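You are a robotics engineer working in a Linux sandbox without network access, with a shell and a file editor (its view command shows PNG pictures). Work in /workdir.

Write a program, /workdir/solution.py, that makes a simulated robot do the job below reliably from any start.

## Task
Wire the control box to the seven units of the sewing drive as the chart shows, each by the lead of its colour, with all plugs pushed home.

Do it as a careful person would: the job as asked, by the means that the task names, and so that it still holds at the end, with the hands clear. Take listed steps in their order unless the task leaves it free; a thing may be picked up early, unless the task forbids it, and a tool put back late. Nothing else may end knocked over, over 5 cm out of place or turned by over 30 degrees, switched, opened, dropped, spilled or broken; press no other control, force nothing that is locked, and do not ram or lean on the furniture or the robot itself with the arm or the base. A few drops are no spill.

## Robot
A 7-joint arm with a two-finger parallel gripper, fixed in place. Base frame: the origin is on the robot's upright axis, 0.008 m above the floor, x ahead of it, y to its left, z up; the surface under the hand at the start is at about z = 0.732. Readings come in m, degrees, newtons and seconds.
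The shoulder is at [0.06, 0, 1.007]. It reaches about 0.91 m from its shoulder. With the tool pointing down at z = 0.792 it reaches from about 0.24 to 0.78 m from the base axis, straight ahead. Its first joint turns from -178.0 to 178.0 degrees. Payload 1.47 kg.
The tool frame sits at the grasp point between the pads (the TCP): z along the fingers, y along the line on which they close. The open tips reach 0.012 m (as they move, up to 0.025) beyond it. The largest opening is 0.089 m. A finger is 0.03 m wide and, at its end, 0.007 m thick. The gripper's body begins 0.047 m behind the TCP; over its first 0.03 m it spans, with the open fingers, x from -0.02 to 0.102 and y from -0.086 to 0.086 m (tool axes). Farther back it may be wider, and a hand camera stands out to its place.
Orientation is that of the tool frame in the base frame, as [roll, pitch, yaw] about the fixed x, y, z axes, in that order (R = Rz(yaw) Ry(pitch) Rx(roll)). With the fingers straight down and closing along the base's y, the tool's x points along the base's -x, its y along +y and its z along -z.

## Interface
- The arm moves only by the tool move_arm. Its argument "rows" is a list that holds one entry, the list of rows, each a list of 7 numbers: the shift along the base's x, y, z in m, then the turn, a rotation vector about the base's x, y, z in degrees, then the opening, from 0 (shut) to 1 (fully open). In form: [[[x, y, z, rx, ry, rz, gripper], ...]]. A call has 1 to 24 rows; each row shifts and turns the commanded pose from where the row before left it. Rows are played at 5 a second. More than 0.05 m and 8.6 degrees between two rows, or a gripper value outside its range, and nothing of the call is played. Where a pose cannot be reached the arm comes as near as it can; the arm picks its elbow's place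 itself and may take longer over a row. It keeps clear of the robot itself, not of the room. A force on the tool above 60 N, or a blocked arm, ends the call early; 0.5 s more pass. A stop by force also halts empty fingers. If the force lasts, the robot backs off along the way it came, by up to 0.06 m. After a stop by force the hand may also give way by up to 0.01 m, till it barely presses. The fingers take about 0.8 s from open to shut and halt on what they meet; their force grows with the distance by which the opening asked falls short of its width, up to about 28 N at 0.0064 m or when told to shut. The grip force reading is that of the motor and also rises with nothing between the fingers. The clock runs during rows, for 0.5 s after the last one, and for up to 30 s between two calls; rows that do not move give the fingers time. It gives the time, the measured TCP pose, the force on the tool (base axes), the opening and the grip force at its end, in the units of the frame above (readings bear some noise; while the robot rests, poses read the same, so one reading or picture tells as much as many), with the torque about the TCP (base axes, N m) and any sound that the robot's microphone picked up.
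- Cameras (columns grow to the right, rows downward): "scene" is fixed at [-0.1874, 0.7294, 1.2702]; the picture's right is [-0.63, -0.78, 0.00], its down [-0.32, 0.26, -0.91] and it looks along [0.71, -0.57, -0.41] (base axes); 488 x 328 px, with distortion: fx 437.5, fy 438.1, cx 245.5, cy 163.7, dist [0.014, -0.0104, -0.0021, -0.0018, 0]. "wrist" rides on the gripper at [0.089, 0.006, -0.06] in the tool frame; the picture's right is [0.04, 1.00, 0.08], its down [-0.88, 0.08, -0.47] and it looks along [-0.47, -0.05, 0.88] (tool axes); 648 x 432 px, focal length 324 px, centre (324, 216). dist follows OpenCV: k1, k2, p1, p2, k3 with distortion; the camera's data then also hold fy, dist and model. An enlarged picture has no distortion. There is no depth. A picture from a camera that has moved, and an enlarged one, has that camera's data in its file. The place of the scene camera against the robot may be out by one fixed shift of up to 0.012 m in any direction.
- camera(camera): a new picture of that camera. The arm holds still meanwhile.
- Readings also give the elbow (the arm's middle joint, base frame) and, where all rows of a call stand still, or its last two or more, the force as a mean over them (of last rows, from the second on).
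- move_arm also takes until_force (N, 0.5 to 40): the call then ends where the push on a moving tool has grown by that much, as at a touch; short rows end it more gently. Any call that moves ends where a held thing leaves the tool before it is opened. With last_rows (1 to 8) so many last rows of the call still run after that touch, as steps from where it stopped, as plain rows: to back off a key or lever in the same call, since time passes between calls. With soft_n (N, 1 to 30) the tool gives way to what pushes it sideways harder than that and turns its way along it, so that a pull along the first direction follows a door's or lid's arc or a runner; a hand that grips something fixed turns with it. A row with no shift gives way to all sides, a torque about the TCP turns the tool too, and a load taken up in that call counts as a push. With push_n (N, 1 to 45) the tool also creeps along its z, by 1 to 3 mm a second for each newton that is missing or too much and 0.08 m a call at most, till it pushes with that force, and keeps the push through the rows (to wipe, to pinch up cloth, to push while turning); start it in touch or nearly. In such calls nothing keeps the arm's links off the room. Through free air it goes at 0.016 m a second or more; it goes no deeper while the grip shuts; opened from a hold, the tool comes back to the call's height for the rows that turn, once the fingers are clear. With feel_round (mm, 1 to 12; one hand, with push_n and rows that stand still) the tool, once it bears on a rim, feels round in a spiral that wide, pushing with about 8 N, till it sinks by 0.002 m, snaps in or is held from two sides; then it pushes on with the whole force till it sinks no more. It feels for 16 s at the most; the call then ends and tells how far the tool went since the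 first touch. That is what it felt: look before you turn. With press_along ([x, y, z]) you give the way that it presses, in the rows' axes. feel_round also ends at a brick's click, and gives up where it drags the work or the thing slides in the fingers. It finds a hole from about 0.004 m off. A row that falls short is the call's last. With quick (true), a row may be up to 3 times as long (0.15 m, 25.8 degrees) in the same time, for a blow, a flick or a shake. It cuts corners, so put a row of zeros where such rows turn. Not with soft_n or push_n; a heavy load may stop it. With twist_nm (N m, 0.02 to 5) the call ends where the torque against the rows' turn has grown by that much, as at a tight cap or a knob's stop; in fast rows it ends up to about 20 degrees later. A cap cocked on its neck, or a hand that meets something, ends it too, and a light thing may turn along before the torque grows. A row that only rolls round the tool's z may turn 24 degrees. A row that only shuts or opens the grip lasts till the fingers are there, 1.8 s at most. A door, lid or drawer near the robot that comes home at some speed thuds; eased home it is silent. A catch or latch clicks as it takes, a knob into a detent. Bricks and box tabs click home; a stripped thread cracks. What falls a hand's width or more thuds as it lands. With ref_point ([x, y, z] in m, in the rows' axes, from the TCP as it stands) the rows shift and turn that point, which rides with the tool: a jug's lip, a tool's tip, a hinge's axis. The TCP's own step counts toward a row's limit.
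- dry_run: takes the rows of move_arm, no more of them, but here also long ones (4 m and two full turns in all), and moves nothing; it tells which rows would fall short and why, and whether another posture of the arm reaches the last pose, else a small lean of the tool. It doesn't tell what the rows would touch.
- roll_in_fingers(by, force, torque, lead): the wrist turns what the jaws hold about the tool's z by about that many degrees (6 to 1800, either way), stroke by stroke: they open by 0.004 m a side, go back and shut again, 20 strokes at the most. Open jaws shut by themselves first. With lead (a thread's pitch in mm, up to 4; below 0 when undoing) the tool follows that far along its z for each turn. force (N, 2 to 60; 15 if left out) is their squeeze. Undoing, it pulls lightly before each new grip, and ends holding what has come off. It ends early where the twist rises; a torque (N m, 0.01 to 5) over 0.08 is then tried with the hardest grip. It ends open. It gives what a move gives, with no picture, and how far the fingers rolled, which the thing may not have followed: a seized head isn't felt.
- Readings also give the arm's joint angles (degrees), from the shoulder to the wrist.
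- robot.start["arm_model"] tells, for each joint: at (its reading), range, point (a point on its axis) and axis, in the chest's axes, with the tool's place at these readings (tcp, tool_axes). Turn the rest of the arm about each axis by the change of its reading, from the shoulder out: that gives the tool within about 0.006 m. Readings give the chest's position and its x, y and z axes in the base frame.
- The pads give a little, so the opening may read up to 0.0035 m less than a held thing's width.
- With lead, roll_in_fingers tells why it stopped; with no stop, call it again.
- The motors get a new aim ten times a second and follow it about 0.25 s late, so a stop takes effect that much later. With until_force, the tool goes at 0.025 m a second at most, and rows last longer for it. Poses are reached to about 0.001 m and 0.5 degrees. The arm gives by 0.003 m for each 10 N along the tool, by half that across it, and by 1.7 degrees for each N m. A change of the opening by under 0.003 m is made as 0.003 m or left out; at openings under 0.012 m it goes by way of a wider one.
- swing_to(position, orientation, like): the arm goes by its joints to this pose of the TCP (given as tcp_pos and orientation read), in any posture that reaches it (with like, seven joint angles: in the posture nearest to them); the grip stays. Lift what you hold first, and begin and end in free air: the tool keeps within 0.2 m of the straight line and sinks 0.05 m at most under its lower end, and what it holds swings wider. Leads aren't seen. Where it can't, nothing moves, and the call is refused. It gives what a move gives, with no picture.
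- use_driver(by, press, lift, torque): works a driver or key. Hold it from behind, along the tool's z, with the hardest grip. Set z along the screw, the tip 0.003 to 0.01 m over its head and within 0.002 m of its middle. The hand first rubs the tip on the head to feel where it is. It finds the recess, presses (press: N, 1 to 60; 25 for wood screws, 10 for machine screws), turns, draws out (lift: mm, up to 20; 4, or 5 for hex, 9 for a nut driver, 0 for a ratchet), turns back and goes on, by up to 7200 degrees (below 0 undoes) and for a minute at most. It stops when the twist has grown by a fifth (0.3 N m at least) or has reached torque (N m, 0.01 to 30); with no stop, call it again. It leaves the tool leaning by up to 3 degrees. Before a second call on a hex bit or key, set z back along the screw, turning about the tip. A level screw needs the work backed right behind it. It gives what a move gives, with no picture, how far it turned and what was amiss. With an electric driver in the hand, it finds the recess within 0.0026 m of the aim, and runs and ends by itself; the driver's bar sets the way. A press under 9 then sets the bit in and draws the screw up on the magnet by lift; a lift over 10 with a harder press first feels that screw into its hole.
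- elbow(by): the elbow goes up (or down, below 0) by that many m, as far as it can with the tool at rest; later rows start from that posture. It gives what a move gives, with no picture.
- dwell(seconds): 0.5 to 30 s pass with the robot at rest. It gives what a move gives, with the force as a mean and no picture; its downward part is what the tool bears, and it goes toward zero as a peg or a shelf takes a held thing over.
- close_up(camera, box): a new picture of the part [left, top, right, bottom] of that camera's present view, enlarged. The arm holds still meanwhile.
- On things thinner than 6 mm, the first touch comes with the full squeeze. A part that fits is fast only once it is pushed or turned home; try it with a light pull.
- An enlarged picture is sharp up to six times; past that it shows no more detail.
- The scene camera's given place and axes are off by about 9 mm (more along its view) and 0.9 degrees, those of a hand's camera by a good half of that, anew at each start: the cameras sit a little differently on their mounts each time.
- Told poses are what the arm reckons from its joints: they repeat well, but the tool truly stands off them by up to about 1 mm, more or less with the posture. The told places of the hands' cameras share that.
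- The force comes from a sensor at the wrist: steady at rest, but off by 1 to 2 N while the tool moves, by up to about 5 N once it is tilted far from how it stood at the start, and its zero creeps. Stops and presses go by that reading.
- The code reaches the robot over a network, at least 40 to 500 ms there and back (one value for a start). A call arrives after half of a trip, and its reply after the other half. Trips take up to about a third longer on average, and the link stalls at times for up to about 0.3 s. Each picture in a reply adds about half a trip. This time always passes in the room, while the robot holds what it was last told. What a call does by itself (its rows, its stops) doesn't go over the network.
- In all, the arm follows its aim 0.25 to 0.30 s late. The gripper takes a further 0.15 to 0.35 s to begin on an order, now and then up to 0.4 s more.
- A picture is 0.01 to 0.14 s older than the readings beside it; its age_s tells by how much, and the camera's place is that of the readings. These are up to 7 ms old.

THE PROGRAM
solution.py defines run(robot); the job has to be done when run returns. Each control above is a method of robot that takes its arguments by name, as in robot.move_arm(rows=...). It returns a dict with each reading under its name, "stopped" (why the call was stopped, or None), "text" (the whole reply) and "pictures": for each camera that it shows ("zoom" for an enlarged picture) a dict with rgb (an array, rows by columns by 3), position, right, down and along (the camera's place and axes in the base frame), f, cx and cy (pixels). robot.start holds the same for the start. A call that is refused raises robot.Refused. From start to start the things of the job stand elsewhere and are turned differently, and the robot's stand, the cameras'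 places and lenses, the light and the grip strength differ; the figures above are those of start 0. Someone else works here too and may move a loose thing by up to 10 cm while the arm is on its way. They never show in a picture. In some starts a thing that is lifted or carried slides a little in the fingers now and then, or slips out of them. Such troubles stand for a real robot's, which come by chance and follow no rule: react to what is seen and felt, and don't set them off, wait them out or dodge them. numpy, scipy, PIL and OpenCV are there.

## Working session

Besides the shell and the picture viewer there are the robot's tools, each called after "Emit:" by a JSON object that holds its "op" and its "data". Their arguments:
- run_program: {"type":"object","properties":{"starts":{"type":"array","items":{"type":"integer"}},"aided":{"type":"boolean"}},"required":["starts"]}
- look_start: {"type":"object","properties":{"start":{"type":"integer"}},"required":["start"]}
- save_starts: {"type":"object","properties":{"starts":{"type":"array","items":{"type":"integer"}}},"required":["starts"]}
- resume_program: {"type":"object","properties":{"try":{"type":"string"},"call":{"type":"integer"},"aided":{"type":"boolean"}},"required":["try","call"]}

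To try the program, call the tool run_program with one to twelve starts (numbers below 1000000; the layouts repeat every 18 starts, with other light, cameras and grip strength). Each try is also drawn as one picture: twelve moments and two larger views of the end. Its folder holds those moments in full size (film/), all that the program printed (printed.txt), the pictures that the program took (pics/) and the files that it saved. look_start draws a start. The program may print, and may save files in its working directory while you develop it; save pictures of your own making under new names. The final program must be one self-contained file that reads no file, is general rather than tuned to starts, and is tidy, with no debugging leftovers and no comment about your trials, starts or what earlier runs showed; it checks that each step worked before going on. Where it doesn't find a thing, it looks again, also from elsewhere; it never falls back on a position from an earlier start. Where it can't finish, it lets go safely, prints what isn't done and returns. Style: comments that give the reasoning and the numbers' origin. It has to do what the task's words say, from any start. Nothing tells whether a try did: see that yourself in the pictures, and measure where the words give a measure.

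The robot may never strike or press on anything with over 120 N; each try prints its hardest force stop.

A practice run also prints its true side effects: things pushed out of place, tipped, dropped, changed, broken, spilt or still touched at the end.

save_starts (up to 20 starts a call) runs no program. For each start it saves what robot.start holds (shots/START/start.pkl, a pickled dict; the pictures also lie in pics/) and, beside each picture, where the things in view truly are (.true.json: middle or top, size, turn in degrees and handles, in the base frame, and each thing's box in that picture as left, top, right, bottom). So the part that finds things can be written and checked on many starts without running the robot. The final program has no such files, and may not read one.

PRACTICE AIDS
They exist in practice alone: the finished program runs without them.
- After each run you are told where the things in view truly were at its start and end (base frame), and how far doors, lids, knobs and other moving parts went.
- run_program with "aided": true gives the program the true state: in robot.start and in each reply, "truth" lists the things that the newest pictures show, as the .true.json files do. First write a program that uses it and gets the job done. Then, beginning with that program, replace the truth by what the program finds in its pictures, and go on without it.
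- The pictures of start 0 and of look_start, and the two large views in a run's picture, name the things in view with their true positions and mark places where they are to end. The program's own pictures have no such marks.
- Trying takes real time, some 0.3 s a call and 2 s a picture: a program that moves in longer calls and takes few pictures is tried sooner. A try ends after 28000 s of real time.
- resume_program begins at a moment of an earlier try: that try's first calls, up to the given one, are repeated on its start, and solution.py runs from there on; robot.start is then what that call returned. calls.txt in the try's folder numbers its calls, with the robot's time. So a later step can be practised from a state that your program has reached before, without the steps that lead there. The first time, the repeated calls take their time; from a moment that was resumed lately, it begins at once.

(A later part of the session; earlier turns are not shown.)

```bash
cd /workdir && ls && wc -l src/*.py && cat src/a_head.py src/b_arm.py
```

```text
ba0.py
build.sh
cal0.npy
data
dev.py
e1.py
e2.py
e3.py
e4.py
e5.py
e6.py
e7.py
e8.py
e9.py
ed.py
kin.py
mk.sh
mont.py
pic.py
pics
runs
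shots
solution.py
src
src_v1
start0
t1.py
t10.py
t11.py
t12.py
t13.py
t14.py
t15.py
t16.py
t17.py
t18.py
t19.py
t2.py
t20.py
t21.py
t22.py
t23.py
t3.py
t4.py
t5.py
t6.py
t7.py
t8.py
t9.py
t_rough.py
util.py
v
xlib.py
   89 src/a_head.py
  183 src/b_arm.py
  121 src/c_marks.py
  258 src/d_survey.py
  194 src/e_leads.py
   76 src/f_grasp.py
   88 src/f_hold.py
  207 src/g_hand.py
  265 src/h_job.py
   16 src/z_dev.py
 1497 total
import cv2
import numpy as np
from scipy import ndimage
from scipy.optimize import least_squares, linear_sum_assignment
from scipy.spatial.transform import Rotation

UP = np.array([0.0, 0.0, 1.0])
UPRIGHT = np.zeros(3)


def unit(v):
    return np.asarray(v, float) / np.linalg.norm(v)


def heading(degrees):
    """The level unit vector with this bearing from the base's x."""
    return np.array([np.cos(np.radians(degrees)), np.sin(np.radians(degrees)), 0.0])


def bearing(v):
    return float(np.degrees(np.arctan2(v[1], v[0])))


def wrap(degrees):
    return (degrees + 180.0) % 360.0 - 180.0


def turn(axis, degrees):
    return Rotation.from_rotvec(np.asarray(axis, float) * degrees, degrees=True).as_matrix()


def hand_axes(side, lean=UPRIGHT):
    """Tool axes with the camera's side (tool x) at this bearing and the fingers down, but for a lean.

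    The lean is a rotation vector in degrees, in axes that are turned to that bearing.
    """
    return turn(UP, side) @ turn(lean, 1.0) @ np.diag([1.0, -1.0, -1.0])


def leaning(pitch, roll=0.0):
    """The lean that points the fingers toward the camera's side by `pitch`, then to the left of that by `roll`."""
    return Rotation.from_euler("yx", [-pitch, roll], degrees=True).as_rotvec(degrees=True)


def disc(radius):
    size = 2 * int(round(radius)) + 1
    return cv2.getStructuringElement(cv2.MORPH_ELLIPSE, (size, size))


class View:
    """A picture with its pinhole camera. Pixel centres lie at half numbers."""

    def __init__(self, picture, fix=None):
        self.rgb = picture["rgb"]
        self.f, self.centre = picture["f"], np.array([picture["cx"], picture["cy"]])
        self.size = np.array(self.rgb.shape[1::-1])
        self.told_place = np.array(picture["position"], float)
        told = np.stack([picture[k] for k in ("right", "down", "along")], 1)
        self.told_axes = Rotation.from_matrix(told).as_matrix()
        self.correct(np.zeros(6) if fix is None else fix)

    def correct(self, fix):
        """Apply the mount's error: a shift and a rotation vector in the camera's own axes."""
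        self.place = self.told_place + self.told_axes @ fix[:3]
        self.axes = self.told_axes @ Rotation.from_rotvec(fix[3:]).as_matrix()
        return self

    def pixel(self, points):
        local = (np.asarray(points) - self.place) @ self.axes
        return self.centre + self.f * local[..., :2] / np.maximum(local[..., 2:], 1e-3)

    def shows(self, points, margin=0):
        px = self.pixel(points)
        return np.all((px >= margin) & (px <= self.size - margin), axis=-1)

    def ray(self, pixels):
        flat = (np.asarray(pixels, float) - self.centre) / self.f
        rays = np.concatenate([flat, np.ones_like(flat[..., :1])], -1) @ self.axes.T
        return rays / np.linalg.norm(rays, axis=-1, keepdims=True)

    def on_plane(self, pixels, point, normal=UP):
        rays = self.ray(pixels)
        return self.place + rays * (((point - self.place) @ normal) / (rays @ normal))[..., None]

    def sample(self, points, image=None):
        """The picture (or an image of its size) at a two-dimensional array of points."""
        px = (self.pixel(points) - 0.5).astype(np.float32)
        image = self.rgb if image is None else image
        return cv2.remap(image, px[..., 0], px[..., 1], cv2.INTER_LINEAR, borderMode=cv2.BORDER_REPLICATE)

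FULL_OPENING = 0.0888


class Arm:
    """Moves the tool to absolute poses and takes pictures with the hand's camera.

    A pose is a place, the bearing of the camera's side of the hand, and a lean (see hand_axes).
    The wrist's last joint reads about the place's bearing less that side, so keeping the two
    within half a turn of each other keeps the joint in its range.
    """

    def __init__(self, robot):
        self.robot, self.reading = robot, robot.start
        self.aim, self.aim_axes = self.place, self.axes
        self.rests, self.tare, self.heard = 3, np.zeros(3), ""
        self.opening, self.engaged = FULL_OPENING, False
        self.side = bearing(self.axes[:, 0]) % 360.0 - (360.0 if self.reading["joint angles"][6] > 0 else 0.0)
        self.lean = UPRIGHT
        self.fix = np.zeros(6)
        self.first_view = View(robot.start["pictures"]["wrist"])
        self.told_mount = self.axes.T @ (self.first_view.told_place - self.place), self.axes.T @ self.first_view.told_axes
        model = robot.start["arm_model"]
        _, shoulder, _, elbow, wrist = np.array(model["point"][:5])
        self.shoulder = shoulder + robot.start["chest position"]
        self.span = np.linalg.norm(elbow - shoulder) + np.linalg.norm(wrist - elbow)
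        hand = np.array(model["tool_axes"]) @ (model["tcp"] - wrist)
        self.hand_aside, self.hand_length = np.hypot(*hand[:2]), hand[2]

    @property
    def place(self):
        return np.array(self.reading["tcp_pos"], float)

    @property
    def axes(self):
        return Rotation.from_euler("xyz", self.reading["orientation"], degrees=True).as_matrix()

    @property
    def force(self):
        return np.array(self.reading.get("mean force", self.reading["contact_force"]), float) - self.tare

    @property
    def width(self):
        return self.reading["grip_width"]

    @property
    def mount(self):
        """The camera's place and axes in the tool frame."""
        place, axes = self.told_mount
        return place + axes @ self.fix[:3], axes @ Rotation.from_rotvec(self.fix[3:]).as_matrix()

    def spare_reach(self, place, axes):
        """How far the arm is from fully stretched at this pose. The wrist's crank can point at the shoulder."""
        x, y, z = axes.T @ (place - self.shoulder)
        return self.span - np.hypot(np.hypot(x, y) - self.hand_aside, z - self.hand_length)

    def within_reach(self, place, axes):
        """The place, drawn toward the base as far as need be."""
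        while self.spare_reach(place, axes) < 0.005:
            place = place - heading(bearing(place)) * 0.005
        return place

    def play(self, rows, **options):
        grip = min(1.0, self.opening / FULL_OPENING)
        self.reading = self.robot.move_arm(rows=[[[*map(float, row), grip] for row in rows]], **options)
        self.heard += str(self.reading.get("heard") or "")
        trace("mv", self.reading, options)  # DEV
        return self.reading

    def move(self, place, side=None, lean=None, opening=None, step=0.04, **options):
        """Go there in a straight line. Returns whether it got there without being stopped."""
        place = np.array(place, float)
        side = self.side if side is None else bearing(place) + wrap(side - bearing(place))
        lean = self.lean if lean is None else np.array(lean, float)
        self.opening = self.opening if opening is None else opening
        swing = abs(side - self.side) + np.linalg.norm(lean - self.lean)
        count = int(max(1, np.ceil(np.linalg.norm(place - self.aim) / step), np.ceil(swing / 7.0)))
        poses = np.linspace([*self.aim, self.side, *self.lean], [*place, side, *lean], count + 1)[1:]
        for first in range(0, count, 22):
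            part = poses[first:first + 22]
            start, rows = np.array([*self.aim, self.side, *self.lean]), []
            for pose in part:
                swing = Rotation.from_matrix(hand_axes(pose[3], pose[4:]) @ self.aim_axes.T).as_rotvec(degrees=True)
                swing *= 8.5 / max(8.5, np.linalg.norm(swing))   # the most that a row may turn
                rows.append([*(pose[:3] - self.aim), *swing])
                self.aim, self.aim_axes, self.side, self.lean = pose[:3], turn(swing, 1.0) @ self.aim_axes, pose[3], pose[4:]
            self.play(rows + [[0] * 6], **options)
            if self.reading["stopped"] or any("out of reach" in key for key in self.reading):
                self.note_stop(start, part[-1])
                return False
        if np.linalg.norm(self.force) < 2.0 and not self.engaged:
            # At rest in free air the tool stands at its aim but for a scatter of half a millimetre.
            self.rests = min(self.rests + 1, 5) if np.linalg.norm(self.place - self.aim) < 0.003 else 1
            self.aim = self.aim + (self.place - self.aim) / self.rests
            error = Rotation.from_matrix(self.axes @ self.aim_axes.T).as_rotvec()
            self.aim_axes = Rotation.from_rotvec(error / self.rests).as_matrix() @ self.aim_axes
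        return True

    def note_stop(self, start, end):
        """After a stop the robot's aim lies on the line of the rows, as far along as the tool got."""
        line = end - start
        share = np.clip((self.place - start[:3]) @ line[:3] / max(line[:3] @ line[:3], 1e-9), 0.0, 1.0)
        pose = start + share * line
        self.aim, self.side, self.lean, self.rests = pose[:3], pose[3], pose[4:], 0
        if np.abs(line[3:]).max() > 0.5 or np.linalg.norm(self.aim - self.place) > 0.005:
            self.note_pose()

    def note_pose(self):
        """Take the tool's pose as the aim, after a move that the robot has cut short or steered by itself."""
        self.aim, self.aim_axes, self.rests = self.place, self.axes, 0
        self.side += wrap(bearing((self.axes @ hand_axes(0, self.lean).T)[:, 0]) - self.side)
        self.lean = Rotation.from_matrix(turn(UP, -self.side) @ self.axes @ hand_axes(0)).as_rotvec(degrees=True)

    def shift(self, by, **options):
        return self.move(self.aim + by, **options)

    def grip(self, opening):
        self.opening = opening
        self.play([[0] * 6] * 2)

    def zero_force(self):
        self.tare = self.tare + self.force

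    def ease(self):
        """Give way till the hand bears on nothing. Arm and grip yield about 0.4 mm for each newton."""
        for _ in range(4):
            if np.linalg.norm(self.force) < 2.0:
                break
            self.play([[*(self.force * 0.00033), 0, 0, 0], [0] * 6])
        self.aim, self.rests = self.place, 0

    def relax(self):
        """Bring the elbow back over the shoulder. It wanders sideways in long moves, toward the joints' limits."""
        joints, round_base = self.reading["joint angles"], bearing(self.aim)
        if abs(joints[2]) > 30 or abs(joints[4]) > 60:
            try:
                self.reading = self.robot.swing_to(
                    position=self.aim.tolist(), orientation=Rotation.from_matrix(self.aim_axes).as_euler("xyz", degrees=True).tolist(),
                    like=[round_base, 0, 0, joints[3], 0, 60, round_base - self.side])
                trace("swing", self.reading)  # DEV
            except self.robot.Refused:
                self.reading = self.robot.elbow(by=0.2)
                trace("elbow", self.reading)  # DEV
            self.play([[0] * 6])

    def travel(self, place, side=None, lean=None, opening=None):
        """A long move through free air, with nothing in the hand."""
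        for _ in range(2):
            arrived = self.move(place, side, lean, opening)
            self.relax()
            self.zero_force()
            if arrived:
                break
        return arrived

    def aim_camera(self, target, distance, twist, pitch=None):
        """Look at a point from that distance, with the wrist turned by `twist` from the arm's own plane.

        With a pitch, the hand leans in that plane till the camera looks that far forward of straight down.
        A sideways lean would swing the elbow out, where the told poses are several times less exact.
        """
        offset, axes = self.mount
        sight = axes @ unit((0, -0.1, 1))   # a little over the picture's middle, away from the fingers
        level = hand_axes(twist) @ sight
        tilt = 0.0 if pitch is None else pitch - np.degrees(np.arctan2(level[0], -level[2]))
        place, lean = target, heading(-90 - twist) * tilt
        for _ in range(4):
            side = bearing(place) + twist
            place = target - hand_axes(side, lean) @ (offset + sight * distance)
        return self.travel(place, side, lean)

    def look(self, target=None, zoom=1.0):
        """A picture, whole or enlarged about a point."""
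        if target is None:
            return View(self.robot.camera(camera="wrist")["pictures"]["wrist"], self.fix)
        offset, axes = self.mount
        local = (self.axes @ axes).T @ (target - self.place - self.axes @ offset)
        whole = self.first_view
        size = np.round(whole.size / zoom / (3, 2)) * (3, 2)
        corner = np.clip(np.round(whole.centre + whole.f * local[:2] / local[2] - size / 2), 0, whole.size - size)
        box = [int(x) for x in (*corner, *(corner + size))]
        return View(self.robot.close_up(camera="wrist", box=box)["pictures"]["zoom"], self.fix)
```

```bash
cd /workdir && cat src/g_hand.py
```

```text
class Hand:
    """The handwork: picking up, laying down and plugging in."""

    def __init__(self, arm, bench):
        self.arm, self.bench = arm, bench

    def take(self, grasp, shallow=False):
        """Close the fingers on a thing that lies on the bench. Returns how far over the bench they were stopped."""
        arm = self.arm
        arm.move(grasp.place - grasp.way_in * 0.045 + UP * 0.03, grasp.side, grasp.lean, grasp.opening)
        arm.move(grasp.place - grasp.way_in * 0.045)
        arm.move(grasp.place - grasp.way_in * 0.025)
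        arm.zero_force()
        # A shallow grip stays just over the cords.
        arm.move(grasp.place + grasp.way_in * (-0.005 if shallow else 0.004), until_force=3)
        arm.engaged = True
        height = (arm.place - grasp.place)[2]
        if abs(grasp.roll) > 10 and not shallow:
            # The lower finger comes off the bench as it closes, so the hand can follow it down.
            arm.grip(grasp.width + 0.002)
            arm.shift(grasp.way_in * 0.004, until_force=3)
        if arm.reading["stopped"]:
            arm.ease()
            arm.shift(UP * 0.0004)
        arm.grip(0.0)
        log("take", grasp.pitch, grasp.roll, shallow, "height", height, "width", arm.width, "wanted", grasp.width)  # DEV
        return height

    def holds(self, width):
        return abs(self.arm.width - width) < 0.0014

    def let_go(self, opening, away=UP, height=0.135):
        """Open and rise. A loop of cord that hangs on a finger slides off once the hand is high over its sockets."""
        arm = self.arm
        arm.grip(opening)
        arm.engaged = False
        free = arm.shift(away * 0.03, until_force=5)
        for _ in range(8):
            if not free:
                log("SNAG", arm.force)  # DEV
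                left, out, up = self.bench.locate(arm.aim + unit(arm.force * (1, 1, 0) + self.bench.inward) * 0.035)
                arm.move(self.bench.at(left, max(out, 0.08), up), until_force=8)
                height = 0.28
            place = np.array([*arm.aim[:2], self.bench.origin[2] + height])
            free = arm.move(arm.within_reach(place, arm.aim_axes), until_force=5)
            if free:
                break

    def set_down(self, grasp, shift, turn_by):
        """Carry what was gripped low over the bench and lay it down: half way back, if something holds it fast."""
        arm = self.arm
        start, side = arm.aim, arm.side
        end = grasp.point + shift + turn(UP, turn_by) @ (start - grasp.point)
        arm.shift(-grasp.way_in * 0.022, until_force=8)
        free = arm.move(end + UP * 0.022, side + turn_by, until_force=8)
        if not free:
            log("HELD FAST")  # DEV
            end = np.array([*(arm.aim + start)[:2] / 2, end[2]])
            arm.move(end + UP * 0.022, (side + arm.side) / 2, until_force=8)
        arm.move(end + UP * 0.001, until_force=3)
        self.let_go(grasp.opening + 0.004, height=0.135 if free else 0.28)

    def roll_over(self, last):
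        """Roll what is held about its own axis into the attitude of another grasp, and let it tip off the fingers."""
        arm = self.arm
        arm.shift(UP * 0.02, until_force=8)
        arm.move(last.place + UP * 0.02, last.side, last.lean)
        arm.zero_force()
        arm.move(last.place + UP * 0.001, until_force=3)
        self.let_go(last.opening, -last.way_in)

    def put_back(self, hold):
        """Lay the plug down, well away from the faces."""
        arm = self.arm
        left, out, _ = self.bench.locate(arm.aim)
        arm.ease()
        if arm.width > 0.002:
            lean = leaning(np.clip(hold.pitch, 0, 35), hold.roll)
            low = arm.within_reach(self.bench.at(left, max(out, 0.12), TIP - 0.002), hand_axes(arm.side, lean))
            arm.move(low + UP * 0.055, lean=lean, until_force=8)
            arm.move(np.array([*arm.aim[:2], low[2]]), until_force=3)
            arm.shift(UP * 0.002)
        self.let_go(0.025)

    def press(self, home, force, least_gap, yielding=True):
        """Push toward `home` in small steps. Returns whether the plug stood the force before the gap had closed so far.

        The arm sags sideways as it pushes, which would cock the plug in the fingers. So each step also gives
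        way to the force from the side; or, not yielding, it brings the hand back on to its line.
        """
        arm, inward = self.arm, self.bench.inward
        line, stalled, snapped = arm.place, 0, "snap" in arm.heard
        prof = []  # DEV
        for _ in range(45):
            aside = arm.force * 0.0003 if yielding else (line - arm.place) * 0.7
            arm.shift(inward * min(0.0015, (force + arm.force @ inward) * 0.0004) + aside - inward * (aside @ inward))
            push = -arm.force @ inward
            prof.append("%.1f:%.0f(%.0f,%.0f)%s" % ((home - arm.place) @ inward * 1e3, push, arm.force @ self.bench.left, arm.force[2], "S" * ("snap" in arm.heard)))  # DEV
            if "snap" in arm.heard and not snapped:   # the catch takes a millimetre or two short of the stop
                force, snapped = min(force, push + 8), True
            stalled = stalled + 1 if push > force - 2 else 0
            if stalled >= (1 if snapped else 3) or (home - arm.place) @ inward < least_gap:
                break
        log("profile", *prof, ((arm.place - home) @ self.bench.basis.T * 1e3).round(1))  # DEV
        return stalled > 0

    def offer(self, hold, socket, look=True):
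        """Bring the plug to the socket and start its pin in the hole. Returns the hand's place for having it home, or None."""
        arm, inward, pin, width = self.arm, self.bench.inward, hold.plug.pin, self.arm.width
        home, roll = hold.seat(arm, self.bench, socket) or hold.seat(arm, self.bench, socket, -1.0)
        log("plug in", socket.name, socket.colour, hold.shoulder, hold.pitch, roll)  # DEV
        arm.engaged = False
        if not arm.move(home - inward * 0.055 + UP * 0.027, self.bench.facing, leaning(hold.pitch, roll), until_force=8) or not self.holds(width):
            log("CARRY FAILED", arm.width, arm.reading["text"][:300])  # DEV
            return None
        if look:
            view = arm.look(arm.place + arm.axes @ hold.shoulder, 4)
            dump(f"hand{arm.reading['time']:06.0f}", (view, arm.place, arm.axes, hold.shoulder, hold.ahead, hold.plug, socket.name))  # DEV
            if not hold.measure(view, arm.place, arm.axes) or hold.pitch < -1:
                return None
            hold.pitch = max(hold.pitch, LEAST_PITCH - 3)   # the hole forgives a few degrees
            seat = hold.seat(arm, self.bench, socket) or hold.seat(arm, self.bench, socket, 0.004)
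            if seat is None:
                return None
            home, roll = seat
        start = home - inward * (pin + 0.003)
        arm.move(start + UP * 0.015, lean=leaning(hold.pitch, roll))
        arm.move(start - inward * 0.001)
        arm.move(start)
        arm.zero_force()
        arm.engaged, arm.heard = True, ""
        # The pin's tapered nose finds the hole from 1.4 mm off. If it lands on the face instead, try round about.
        for left, up in ((0, 0), (0, 1), (0, -1), (1, 0), (-1, 0), (0, 2), (0, -2), (1, 1), (-1, 1), (1, -1), (-1, -1), (0, 3), (0, -3)):
            if left or up:
                arm.shift(-inward * 0.008)
                arm.move(start + 0.0018 * (left * self.bench.left + up * UP))
            if not self.press(home, 6, pin - 0.0025):
                return home if self.holds(width) else None
        return None

    def regrip(self, hold, new, opening, closing=0.0):
        """Change the grip on a plug whose pin is far enough in to bear it."""
        arm = self.arm
        arm.ease()
        shoulder = arm.place + arm.axes @ hold.shoulder
        lean = leaning(new.pitch, new.roll)
        arm.grip(opening)
        arm.move(shoulder - hand_axes(self.bench.facing, lean) @ new.shoulder, self.bench.facing, lean, step=0.008)
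        arm.grip(closing)
        log("regrip", arm.width, arm.force)  # DEV
        return new

    def lean_at(self, hold, station, socket):
        """Get a leaning grip on a flat plug, for a socket that is otherwise out of reach.

        The bench leaves the fingers no room for that, so the plug is stuck half way into the lead's other
        socket and taken anew across its corners, which lie about 35 degrees from level.
        """
        home = self.offer(hold, station)
        if home is None:
            return None
        self.press(home, 7, 0.005)
        hold = self.regrip(hold, Hold.by_corner(hold.plug, 0.005, 0, 22, 33 * socket.outward), 0.023)
        self.arm.shift(-self.bench.inward * 0.04, step=0.003)
        self.arm.shift(UP * 0.03 - self.bench.inward * 0.02)
        return hold if self.arm.width > hold.plug.width else None

    def push_from_behind(self, hold, socket):
        """For a plug that slides in the fingers before it is home: close them behind its body and push on that."""
        arm, plug = self.arm, hold.plug
        log("REAR PUSH")  # DEV
        arm.ease()
        # How far it has slid is not known, so take it to be hardly in, and feel forward for the body.
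        gap = (socket.place - arm.place - arm.axes @ hold.shoulder) @ self.bench.inward
        hold.shoulder = hold.shoulder + hold.ahead * min(0.0, gap - plug.pin + 0.001)
        behind = Hold.by_corner(plug, 0.028 * plug.size, 0.002, hold.pitch, -np.degrees(np.arcsin(arm.aim_axes[2, 1])))
        self.regrip(hold, behind, arm.width + 0.004, 0.008)
        home = socket.place - arm.aim_axes @ behind.shoulder
        self.press(home, 5, -0.004, yielding=False)
        arm.grip(0.0)
        self.press(home, 20 if "snap" in arm.heard else 46, -0.005, yielding=False)

    def plug_in(self, plug, grasp, socket):
        """Put the plug that has just been gripped into the socket. Returns whether it snapped home."""
        arm, inward = self.arm, self.bench.inward
        hold = Hold.from_bench(plug, grasp, arm.place)
        arm.shift(-grasp.way_in * 0.06 - inward * max(0.0, 0.06 - self.bench.locate(arm.aim)[1]) * 0.5, until_force=8)
        ready = pitch_for(arm, self.bench, socket) is not None
        if not ready:
            leaning_hold = self.lean_at(hold, socket.mate, socket)
            hold, ready = leaning_hold or hold, leaning_hold is not None
        home = self.offer(hold, socket) if ready else None
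        if home is not None:
            firm = self.press(home, 8 if socket.name in ("port 3", "port 6", "the unit for port 7") else 36, max(-0.003, 0.0015 - hold.overhang))
            if not (firm and "snap" in arm.heard):
                self.push_from_behind(hold, socket)
            log("RESULT", socket.name, socket.colour, "snap" in arm.heard)  # DEV
            arm.ease()
            if "snap" in arm.heard:
                self.let_go(max(arm.width, plug.width) + 0.007, unit(UP - arm.axes[:, 2]) if abs(arm.axes[2, 1]) < 0.1 else -arm.axes[:, 2])
                return True
        if self.bench.locate(arm.aim)[1] < 0.07:
            arm.shift(-inward * 0.03, step=0.005)
        self.put_back(hold)
        return False
```

```bash
cd /workdir && cat src/h_job.py src/z_dev.py
```

```text
class Job:
    def __init__(self, robot):
        self.arm = Arm(robot)
        self.sockets, self.loose = [], []
        self.bench = self.hand = self.palette = self.layout = None

    # Looking

    def overview(self):
        """Pictures from straight above that cover the bench, taken from the end that the hand is nearer to."""
        self.arm.travel(np.array([*self.arm.aim[:2], max(self.arm.aim[2], self.bench.origin[2] + 0.16)]), lean=UPRIGHT)
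        self.arm.opening = FULL_OPENING   # out of the camera's way
        way = 1 if self.bench.locate(self.arm.aim)[0] > 0 else -1
        views = []
        for left in (0.33, 0.0, -0.33):
            self.arm.aim_camera(self.bench.at(way * left, 0.16, 0), 0.37, 0, 2)
            views.append(self.arm.look())
        return views

    def plugs_in(self, scene, socket):
        """The plugs of a socket's lead in a picture, but for any that is in a socket."""
        plugs = scene.plugs(socket.colour, socket.kind)
        for other in self.sockets:
            if other.filled and other.colour == socket.colour:
                seen_at = scene.view.on_plane(scene.view.pixel(other.place - self.bench.inward * 0.016), self.bench.at(0, 0, 0.006))
                plugs = [plug for plug in plugs if np.linalg.norm(plug.middle - seen_at) > 0.025]
        return plugs

    def take_stock(self, views):
        scenes = [Scene(view, self.bench, self.palette) for view in views]
        self.layout, self.loose = Layout(self.bench), {}
        for scene in scenes:
            self.layout.add(scene)
        for socket in self.open_sockets():
            if socket.colour not in self.loose:
                kept = []
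                for plug in sorted((p for scene in scenes for p in self.plugs_in(scene, socket)), key=lambda p: -p.score):
                    if plug.score > 0.55 and all(np.linalg.norm(plug.middle - other.middle) > 0.02 for other in kept):
                        kept.append(plug)
                self.loose[socket.colour] = kept[:len(self.open_sockets(socket.colour))]
        log("seated", [(s.colour[0], round(max([sc.fit(Plug(s.colour, s.kind, self.bench.size).at(s.place - self.bench.inward * 0.014, self.bench.facing), (-3, 0, 3), np.linspace(-0.002, 0.002, 5), np.linspace(-0.002, 0.002, 5)).score for sc in scenes if sc.view.shows(s.place, 5)], default=-1), 2)) for s in self.sockets if s.filled])  # DEV
        log("stock", {c: [(*self.bench.locate(p.middle)[:2].round(3).tolist(), round(wrap(p.pointing - self.bench.facing)), round(p.score, 2)) for p in ps] for c, ps in self.loose.items()})  # DEV

    def look_closely(self, colour_socket, middle, side):
        """The plug near a place, from a hand's width above it. None if there is none."""
        left, out, _ = self.bench.locate(middle)
        place = self.bench.at(left, max(out, 0.05), 0.135)
        side = bearing(place) + np.clip(wrap(side - bearing(place)), -165, 165)
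        self.arm.travel(self.arm.within_reach(place, hand_axes(side)), side, UPRIGHT, 0.02)
        for zoom in (2.4, 1.3):
            scene = Scene(self.arm.look(middle, zoom), self.bench, self.palette)
            self.layout.add(scene, newer=True)
            plugs = [plug for plug in self.plugs_in(scene, colour_socket) if plug.score > 0.45]
            log("close", colour_socket.colour, [(self.bench.locate(p.middle).round(4).tolist(), round(wrap(p.pointing - self.bench.facing)), round(p.score, 2), "E" * p.on_edge) for p in plugs])  # DEV
            if plugs:
                return max(plugs, key=lambda plug: plug.score - 3 * np.linalg.norm(plug.middle - middle))
        return None

    def feel_bench(self):
        """The bench's height, by a touch on a bare patch."""
        left, out, _ = np.moveaxis(self.bench.locate(self.layout.grid), -1, 0)
        merit = np.minimum(self.layout.room(), 0.035) - 0.02 * np.abs(left) - 0.05 * np.abs(out - 0.14) - (np.abs(out - 0.18) > 0.1)
        spot = self.layout.grid[np.unravel_index(merit.argmax(), merit.shape)]
        self.arm.travel(spot + UP * 0.06, self.bench.facing, UPRIGHT, 0.018)
        self.arm.move(spot + UP * 0.036)
        if self.arm.move(spot + UP * 0.005, until_force=3):
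            raise Trouble("the bench is not where the pictures put it")
        self.arm.ease()
        top = self.arm.place[2] - TIP - 0.0006
        log("bench felt", top - self.bench.origin[2])  # DEV
        self.arm.shift(UP * 0.06)
        return top

    # Choosing

    def open_sockets(self, colour=None):
        return [s for s in self.sockets if not s.filled and colour in (None, s.colour)]

    def choose(self):
        """The next plug and its socket.

        Leads near the faces go first, before cords hang over them. A lead's left end goes to its left
        socket, and of the two ends the one goes first that shoves the other less: the cords are stiff.
        """
        options = []
        for colour, plugs in self.loose.items():
            sockets = sorted(self.open_sockets(colour), key=lambda s: s.place @ self.bench.left)
            plugs = sorted(plugs, key=lambda p: (p.middle + 0.03 * p.ahead) @ self.bench.left)
            if len(plugs) == 1 and len(sockets) == 2:
                sockets = [sockets[int(plugs[0].ahead @ self.bench.left > 0)]]
            nearest = min((self.bench.locate(p.middle)[1] for p in plugs), default=0)
            for plug, socket in zip(plugs, sockets):
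                push = sum(np.linalg.norm(p.middle - plug.middle) - np.linalg.norm(p.middle - socket.place) for p in plugs if p is not plug)
                cost = nearest + 0.1 * self.bench.locate(plug.middle)[1] + 0.05 * max(push, -0.3 * push) - 0.1 * socket.mate.filled + 0.08 * socket.misses
                # A socket that is only reached by way of its mate goes first of all, while there is room beside that.
                cost += (pitch_for(self.arm, self.bench, socket.mate) is None) - (pitch_for(self.arm, self.bench, socket) is None) if len(sockets) == 2 else 0
                if socket.misses < 8:
                    options.append((cost, plug, socket))
        return min(options, key=lambda option: option[0])[1:] if options else (None, None)

    # Making room

    def spot_merit(self, plug, middles, pointings):
        """How good these places are for a plug to be picked up from."""
        ahead = np.stack([np.cos(np.radians(pointings)), np.sin(np.radians(pointings)), 0 * pointings], 1)
        spine = middles[:, None] + np.linspace(-0.028, 0.028, 7)[:, None] * ahead[:, None]
        _, out, _ = np.moveaxis(self.bench.locate(spine), -1, 0)
        merit = np.minimum(self.layout.room(plug.colour)[self.layout.cells(spine)].min(1), 0.03)
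        merit -= np.maximum(0, (0.17 if plug.on_edge else 0.085) - out.min(1)) + 2 * np.maximum(0, out.max(1) - self.bench.depth + 0.04)
        merit -= np.maximum(0, np.linalg.norm((middles - self.arm.shoulder)[:, :2], axis=1) - 0.67)
        merit -= 0.002 * np.maximum(0, np.abs(wrap(pointings - np.degrees(np.arctan2(middles[:, 1], middles[:, 0])))) - 150)
        return merit

    def within_slack(self, socket, places, length):
        mate = socket.mate
        return np.linalg.norm(places - mate.place, axis=1) < length if mate.filled else np.ones(len(places), bool)

    def move_by_body(self, plug, socket):
        """Lay the plug where the fingers have room. Returns where, or None if it cannot be had by its body."""
        options = (Grasp(self.bench, plug.middle, plug.pointing + back, plug.width, pitch, roll)
                   for pitch, roll in attitudes((0, 15, 30), 24) for back in (0, 180))
        grasp = next((g for g in options if g.possible(self.arm)), None)
        if grasp is None:
            return None
        clutter = grasp.clutter(self.layout, plug.colour)
        if clutter > 12 and abs(grasp.roll) > 4:
            return None
        steps = np.arange(-0.14, 0.141, 0.01)
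        ahead, aside, turn_by = (a.ravel() for a in np.meshgrid(steps, steps, np.arange(-60.0, 61.0, 20.0)))
        shifts = ahead[:, None] * plug.ahead + aside[:, None] * plug.across
        # The cord should trail behind the plug, or it would push the plug about once that is let go.
        merit = self.spot_merit(plug, plug.middle + shifts, plug.pointing + turn_by) - 0.06 * np.hypot(ahead, aside) - 0.1 * np.maximum(0, -ahead)
        merit -= 1e-4 * np.abs(turn_by - np.degrees(np.arctan2(aside, ahead + 0.15))) + (np.hypot(ahead, aside) < 0.015)
        merit -= ~self.within_slack(socket, plug.middle + shifts, SLACK + 0.03)
        merit -= np.abs(wrap(grasp.side - bearing(grasp.place)) + turn_by) > 160
        best = merit.argmax()
        log("by body", clutter, self.bench.locate(plug.middle + shifts[best]), turn_by[best], merit[best])  # DEV
        self.hand.take(grasp, shallow=clutter > 12)
        if not 0.008 < self.arm.width < plug.width + 0.003:
            self.hand.let_go(grasp.opening, -grasp.way_in)
            return None
        self.hand.set_down(grasp, shifts[best], turn_by[best])
        return plug.middle + shifts[best], plug.pointing + turn_by[best]

    def move_by_cord(self, plug, socket):
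        """Draw the plug into the open by its cord. Returns about where to, or None if the cord cannot be had."""
        trail = self.layout.follow(plug)
        options = ((k, Grasp(self.bench, point - UP * (point[2] - self.bench.origin[2] - CORD / 2), way + back, CORD + 0.003, 0, roll))
                   for k, (point, way, seen) in enumerate(trail) if seen and k >= 4 for _, roll in attitudes((0,), 12) for back in (0, 180))
        index, grasp = next(((k, g) for k, g in options if g.possible(self.arm) and g.clutter(self.layout, plug.colour) < 8), (None, None))
        if grasp is None:
            return None
        # Each piece of the cord follows the one before it.
        ways, lengths = (a.ravel() for a in np.meshgrid(np.arange(0, 360, 15), np.arange(0.04, 0.21, 0.02)))
        shifts = np.array([heading(way) * length for way, length in zip(ways, lengths)])
        chain = np.array([point for point, _, _ in trail[index::-4]] + [plug.middle])
        links = np.linalg.norm(np.diff(chain, axis=0), axis=1)
        chains = np.repeat(chain[None], len(shifts), 0)
        for _ in range(30):
            chains[:, 0] += shifts / 30
            for k, link in enumerate(links):
                gap = chains[:, k + 1] - chains[:, k]
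                chains[:, k + 1] = chains[:, k] + gap * link / np.linalg.norm(gap, axis=1, keepdims=True)
        pointings, trailing = (np.degrees(np.arctan2(gap[:, 1], gap[:, 0])) for gap in (chains[:, -1] - chains[:, -2], chains[:, 1] - chains[:, 0]))
        _, out, _ = self.bench.locate(chains[:, 0]).T
        merit = self.spot_merit(plug, chains[:, -1], pointings) - 0.05 * lengths - (np.linalg.norm(chains[:, -1] - plug.middle, axis=1) < 0.02)
        merit -= (out < 0.08) | (out > self.bench.depth - 0.04) | ~self.within_slack(socket, chains[:, 0], SLACK - 0.005 * index)
        merit -= np.linalg.norm((chains[:, 0] - self.arm.shoulder)[:, :2], axis=1) > 0.68
        best = merit.argmax()
        twist = wrap(grasp.side - bearing(grasp.place))
        turn_by = np.clip(np.clip(wrap(trailing[best] - trail[index][1]), -60, 60), -150 - twist, 150 - twist)
        log("by cord", index, self.bench.locate(grasp.point), shifts[best] @ self.bench.basis.T, self.bench.locate(chains[best, -1]), turn_by, merit[best])  # DEV
        self.hand.take(grasp)
        if not 0.001 < self.arm.width < CORD + 0.002:
            self.hand.let_go(grasp.opening, -grasp.way_in)
            return None
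        self.hand.set_down(grasp, shifts[best], turn_by)
        return chains[best, -1], pointings[best]

    def covered(self, plug):
        """The area in square millimetres of other leads that lie over the plug."""
        along, aside = np.arange(-plug.length / 2 - 0.006, plug.length / 2 + plug.pin, 0.001), np.arange(-0.003, 0.0031, 0.001)
        cells = self.layout.cells(plug.middle + along[:, None, None] * plug.ahead + aside[:, None] * plug.across)
        other = sum(layer[cells] * (along[:, None] < plug.length / 2 - 0.002 if name == "white" else 1)
                    for name, layer in self.layout.maps.items() if name != plug.colour)
        return int(np.sum(other > 0.5))

    def turn_over(self, plug, socket):
        """Roll a flat plug from its narrow side on to a wide one. Returns where it lies, or None if there is no room.

        The fingers take it cocked one way and lay it down leaning the other way, as far as their knuckles allow.
        If the twist in the cord rolls it back, the next try goes the other way round.
        """
        for back, way in ((0, 1), (180, -1)):
            first, last = (Grasp(self.bench, plug.middle, plug.pointing + back, 0.016, 0, roll * way * (-1) ** socket.rolls) for roll in (28, -46))
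            if first.possible(self.arm) and last.possible(self.arm) and first.clutter(self.layout, plug.colour) < 30:
                socket.rolls += 1
                self.hand.take(first)
                if self.arm.width > 0.009:
                    self.hand.roll_over(last)
                else:
                    self.hand.let_go(first.opening, -first.way_in)
                return plug.middle, plug.pointing
        return None

    def wire(self, plug, socket):
        """One attempt at a socket: free the plug if need be, pick it up and plug it in."""
        least = pitch_for(self.arm, self.bench, socket) or pitch_for(self.arm, self.bench, socket.mate) or LEAST_PITCH
        middle, pointing, fumbled = plug.middle, plug.pointing, False
        for attempt in range(5):
            plug = self.look_closely(socket, middle, pointing)
            if plug is None:
                return
            options = (plug_grasp(self.bench, plug, pitch, roll) for pitch, roll in attitudes({least, max(least, 17)}, 0 if plug.kind == "flat" else 16))
            grasp = next((g for g in options if g.possible(self.arm)), None)
            covered = self.covered(plug)
            log("plan", least, plug.on_edge, grasp and (grasp.pitch, grasp.roll, grasp.clutter(self.layout, plug.colour)), covered)  # DEV
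            if grasp and not plug.on_edge and not fumbled and max(grasp.clutter(self.layout, plug.colour), covered) < 12 + 10 * attempt:
                if self.hand.take(grasp) < 0.0025 and self.hand.holds(plug.width):
                    socket.filled = self.hand.plug_in(plug, grasp, socket)
                    return
                self.hand.let_go(grasp.opening, -grasp.way_in)
                middle, pointing, fumbled = plug.middle, plug.pointing, True
                continue
            ways = [self.move_by_body, self.move_by_cord][::-1 if covered >= 12 or (attempt + socket.misses) % 2 else 1]
            moved = plug.on_edge and self.turn_over(plug, socket) or ways[0](plug, socket) or ways[1](plug, socket)
            if moved is None:
                return
            (middle, pointing), fumbled = moved, False

    def run(self):
        survey = Survey(self.arm)
        survey.run()
        self.bench = survey.bench
        views = self.overview()
        self.bench.find_edge(views)
        self.palette = Palette(self.bench, views)
        self.take_stock(views)
        depth = self.bench.depth
        survey.adjust(self.feel_bench())
        self.bench, self.sockets = survey.bench, survey.sockets()
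        self.bench.depth = depth
        self.hand = Hand(self.arm, self.bench)
        views = [view.correct(self.arm.fix) for view in views]
        for _ in range(40):
            self.take_stock(views)
            plug, socket = self.choose()
            if plug is None:
                break
            log("=====", self.arm.reading["time"], socket.name, socket.colour)  # DEV
            self.wire(plug, socket)
            socket.misses += not socket.filled
            views = self.overview()


def run(robot):
    job = Job(robot)
    try:
        job.run()
    except Trouble as trouble:
        print("Stopped:", trouble)
    for socket in job.open_sockets():
        print(f"Not done: the {socket.colour} lead is not in {socket.name}.")

def log(*a):  # DEV
    with open("log.txt", "a") as f:  # DEV
        print(*[np.round(x, 4).tolist() if isinstance(x, np.ndarray) else round(float(x), 4) if isinstance(x, float) else x for x in a], file=f)  # DEV
def trace(tag, r, options=""):  # DEV
    skip = ('stopped', 'text', 'time', 'tcp_pos', 'orientation', 'contact_force', 'moment', 'grip_width', 'finger_force', 'joint angles', 'elbow', 'chest position', 'chest axes', 'truth', 'pictures', 'arm_model', "joints allow a turn about the tool's z of", 'mean force')  # DEV
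    log("   ", tag, r['time'], r['tcp_pos'], r['orientation'], 'F', r['contact_force'], 'w', r['grip_width'], [round(a) for a in r['joint angles']], options or "", (r['stopped'] or '')[:50], {k: v for k, v in r.items() if k not in skip and not k.startswith('stopped')} or "")  # DEV
def dump(name, x):  # DEV
    import pickle, types  # DEV
    def conv(o):  # DEV
        if isinstance(o, (list, tuple)): return [conv(a) for a in o]  # DEV
        if isinstance(o, dict): return {k: conv(a) for k, a in o.items()}  # DEV
        if hasattr(o, "__dict__"): return {"__c": type(o).__name__, **{k: conv(a) for k, a in o.__dict__.items() if k not in ("arm", "robot")}}  # DEV
        return o  # DEV
    x = conv(x)  # DEV
    pickle.dump(x, open(name + ".pkl", "wb"))  # DEV
```

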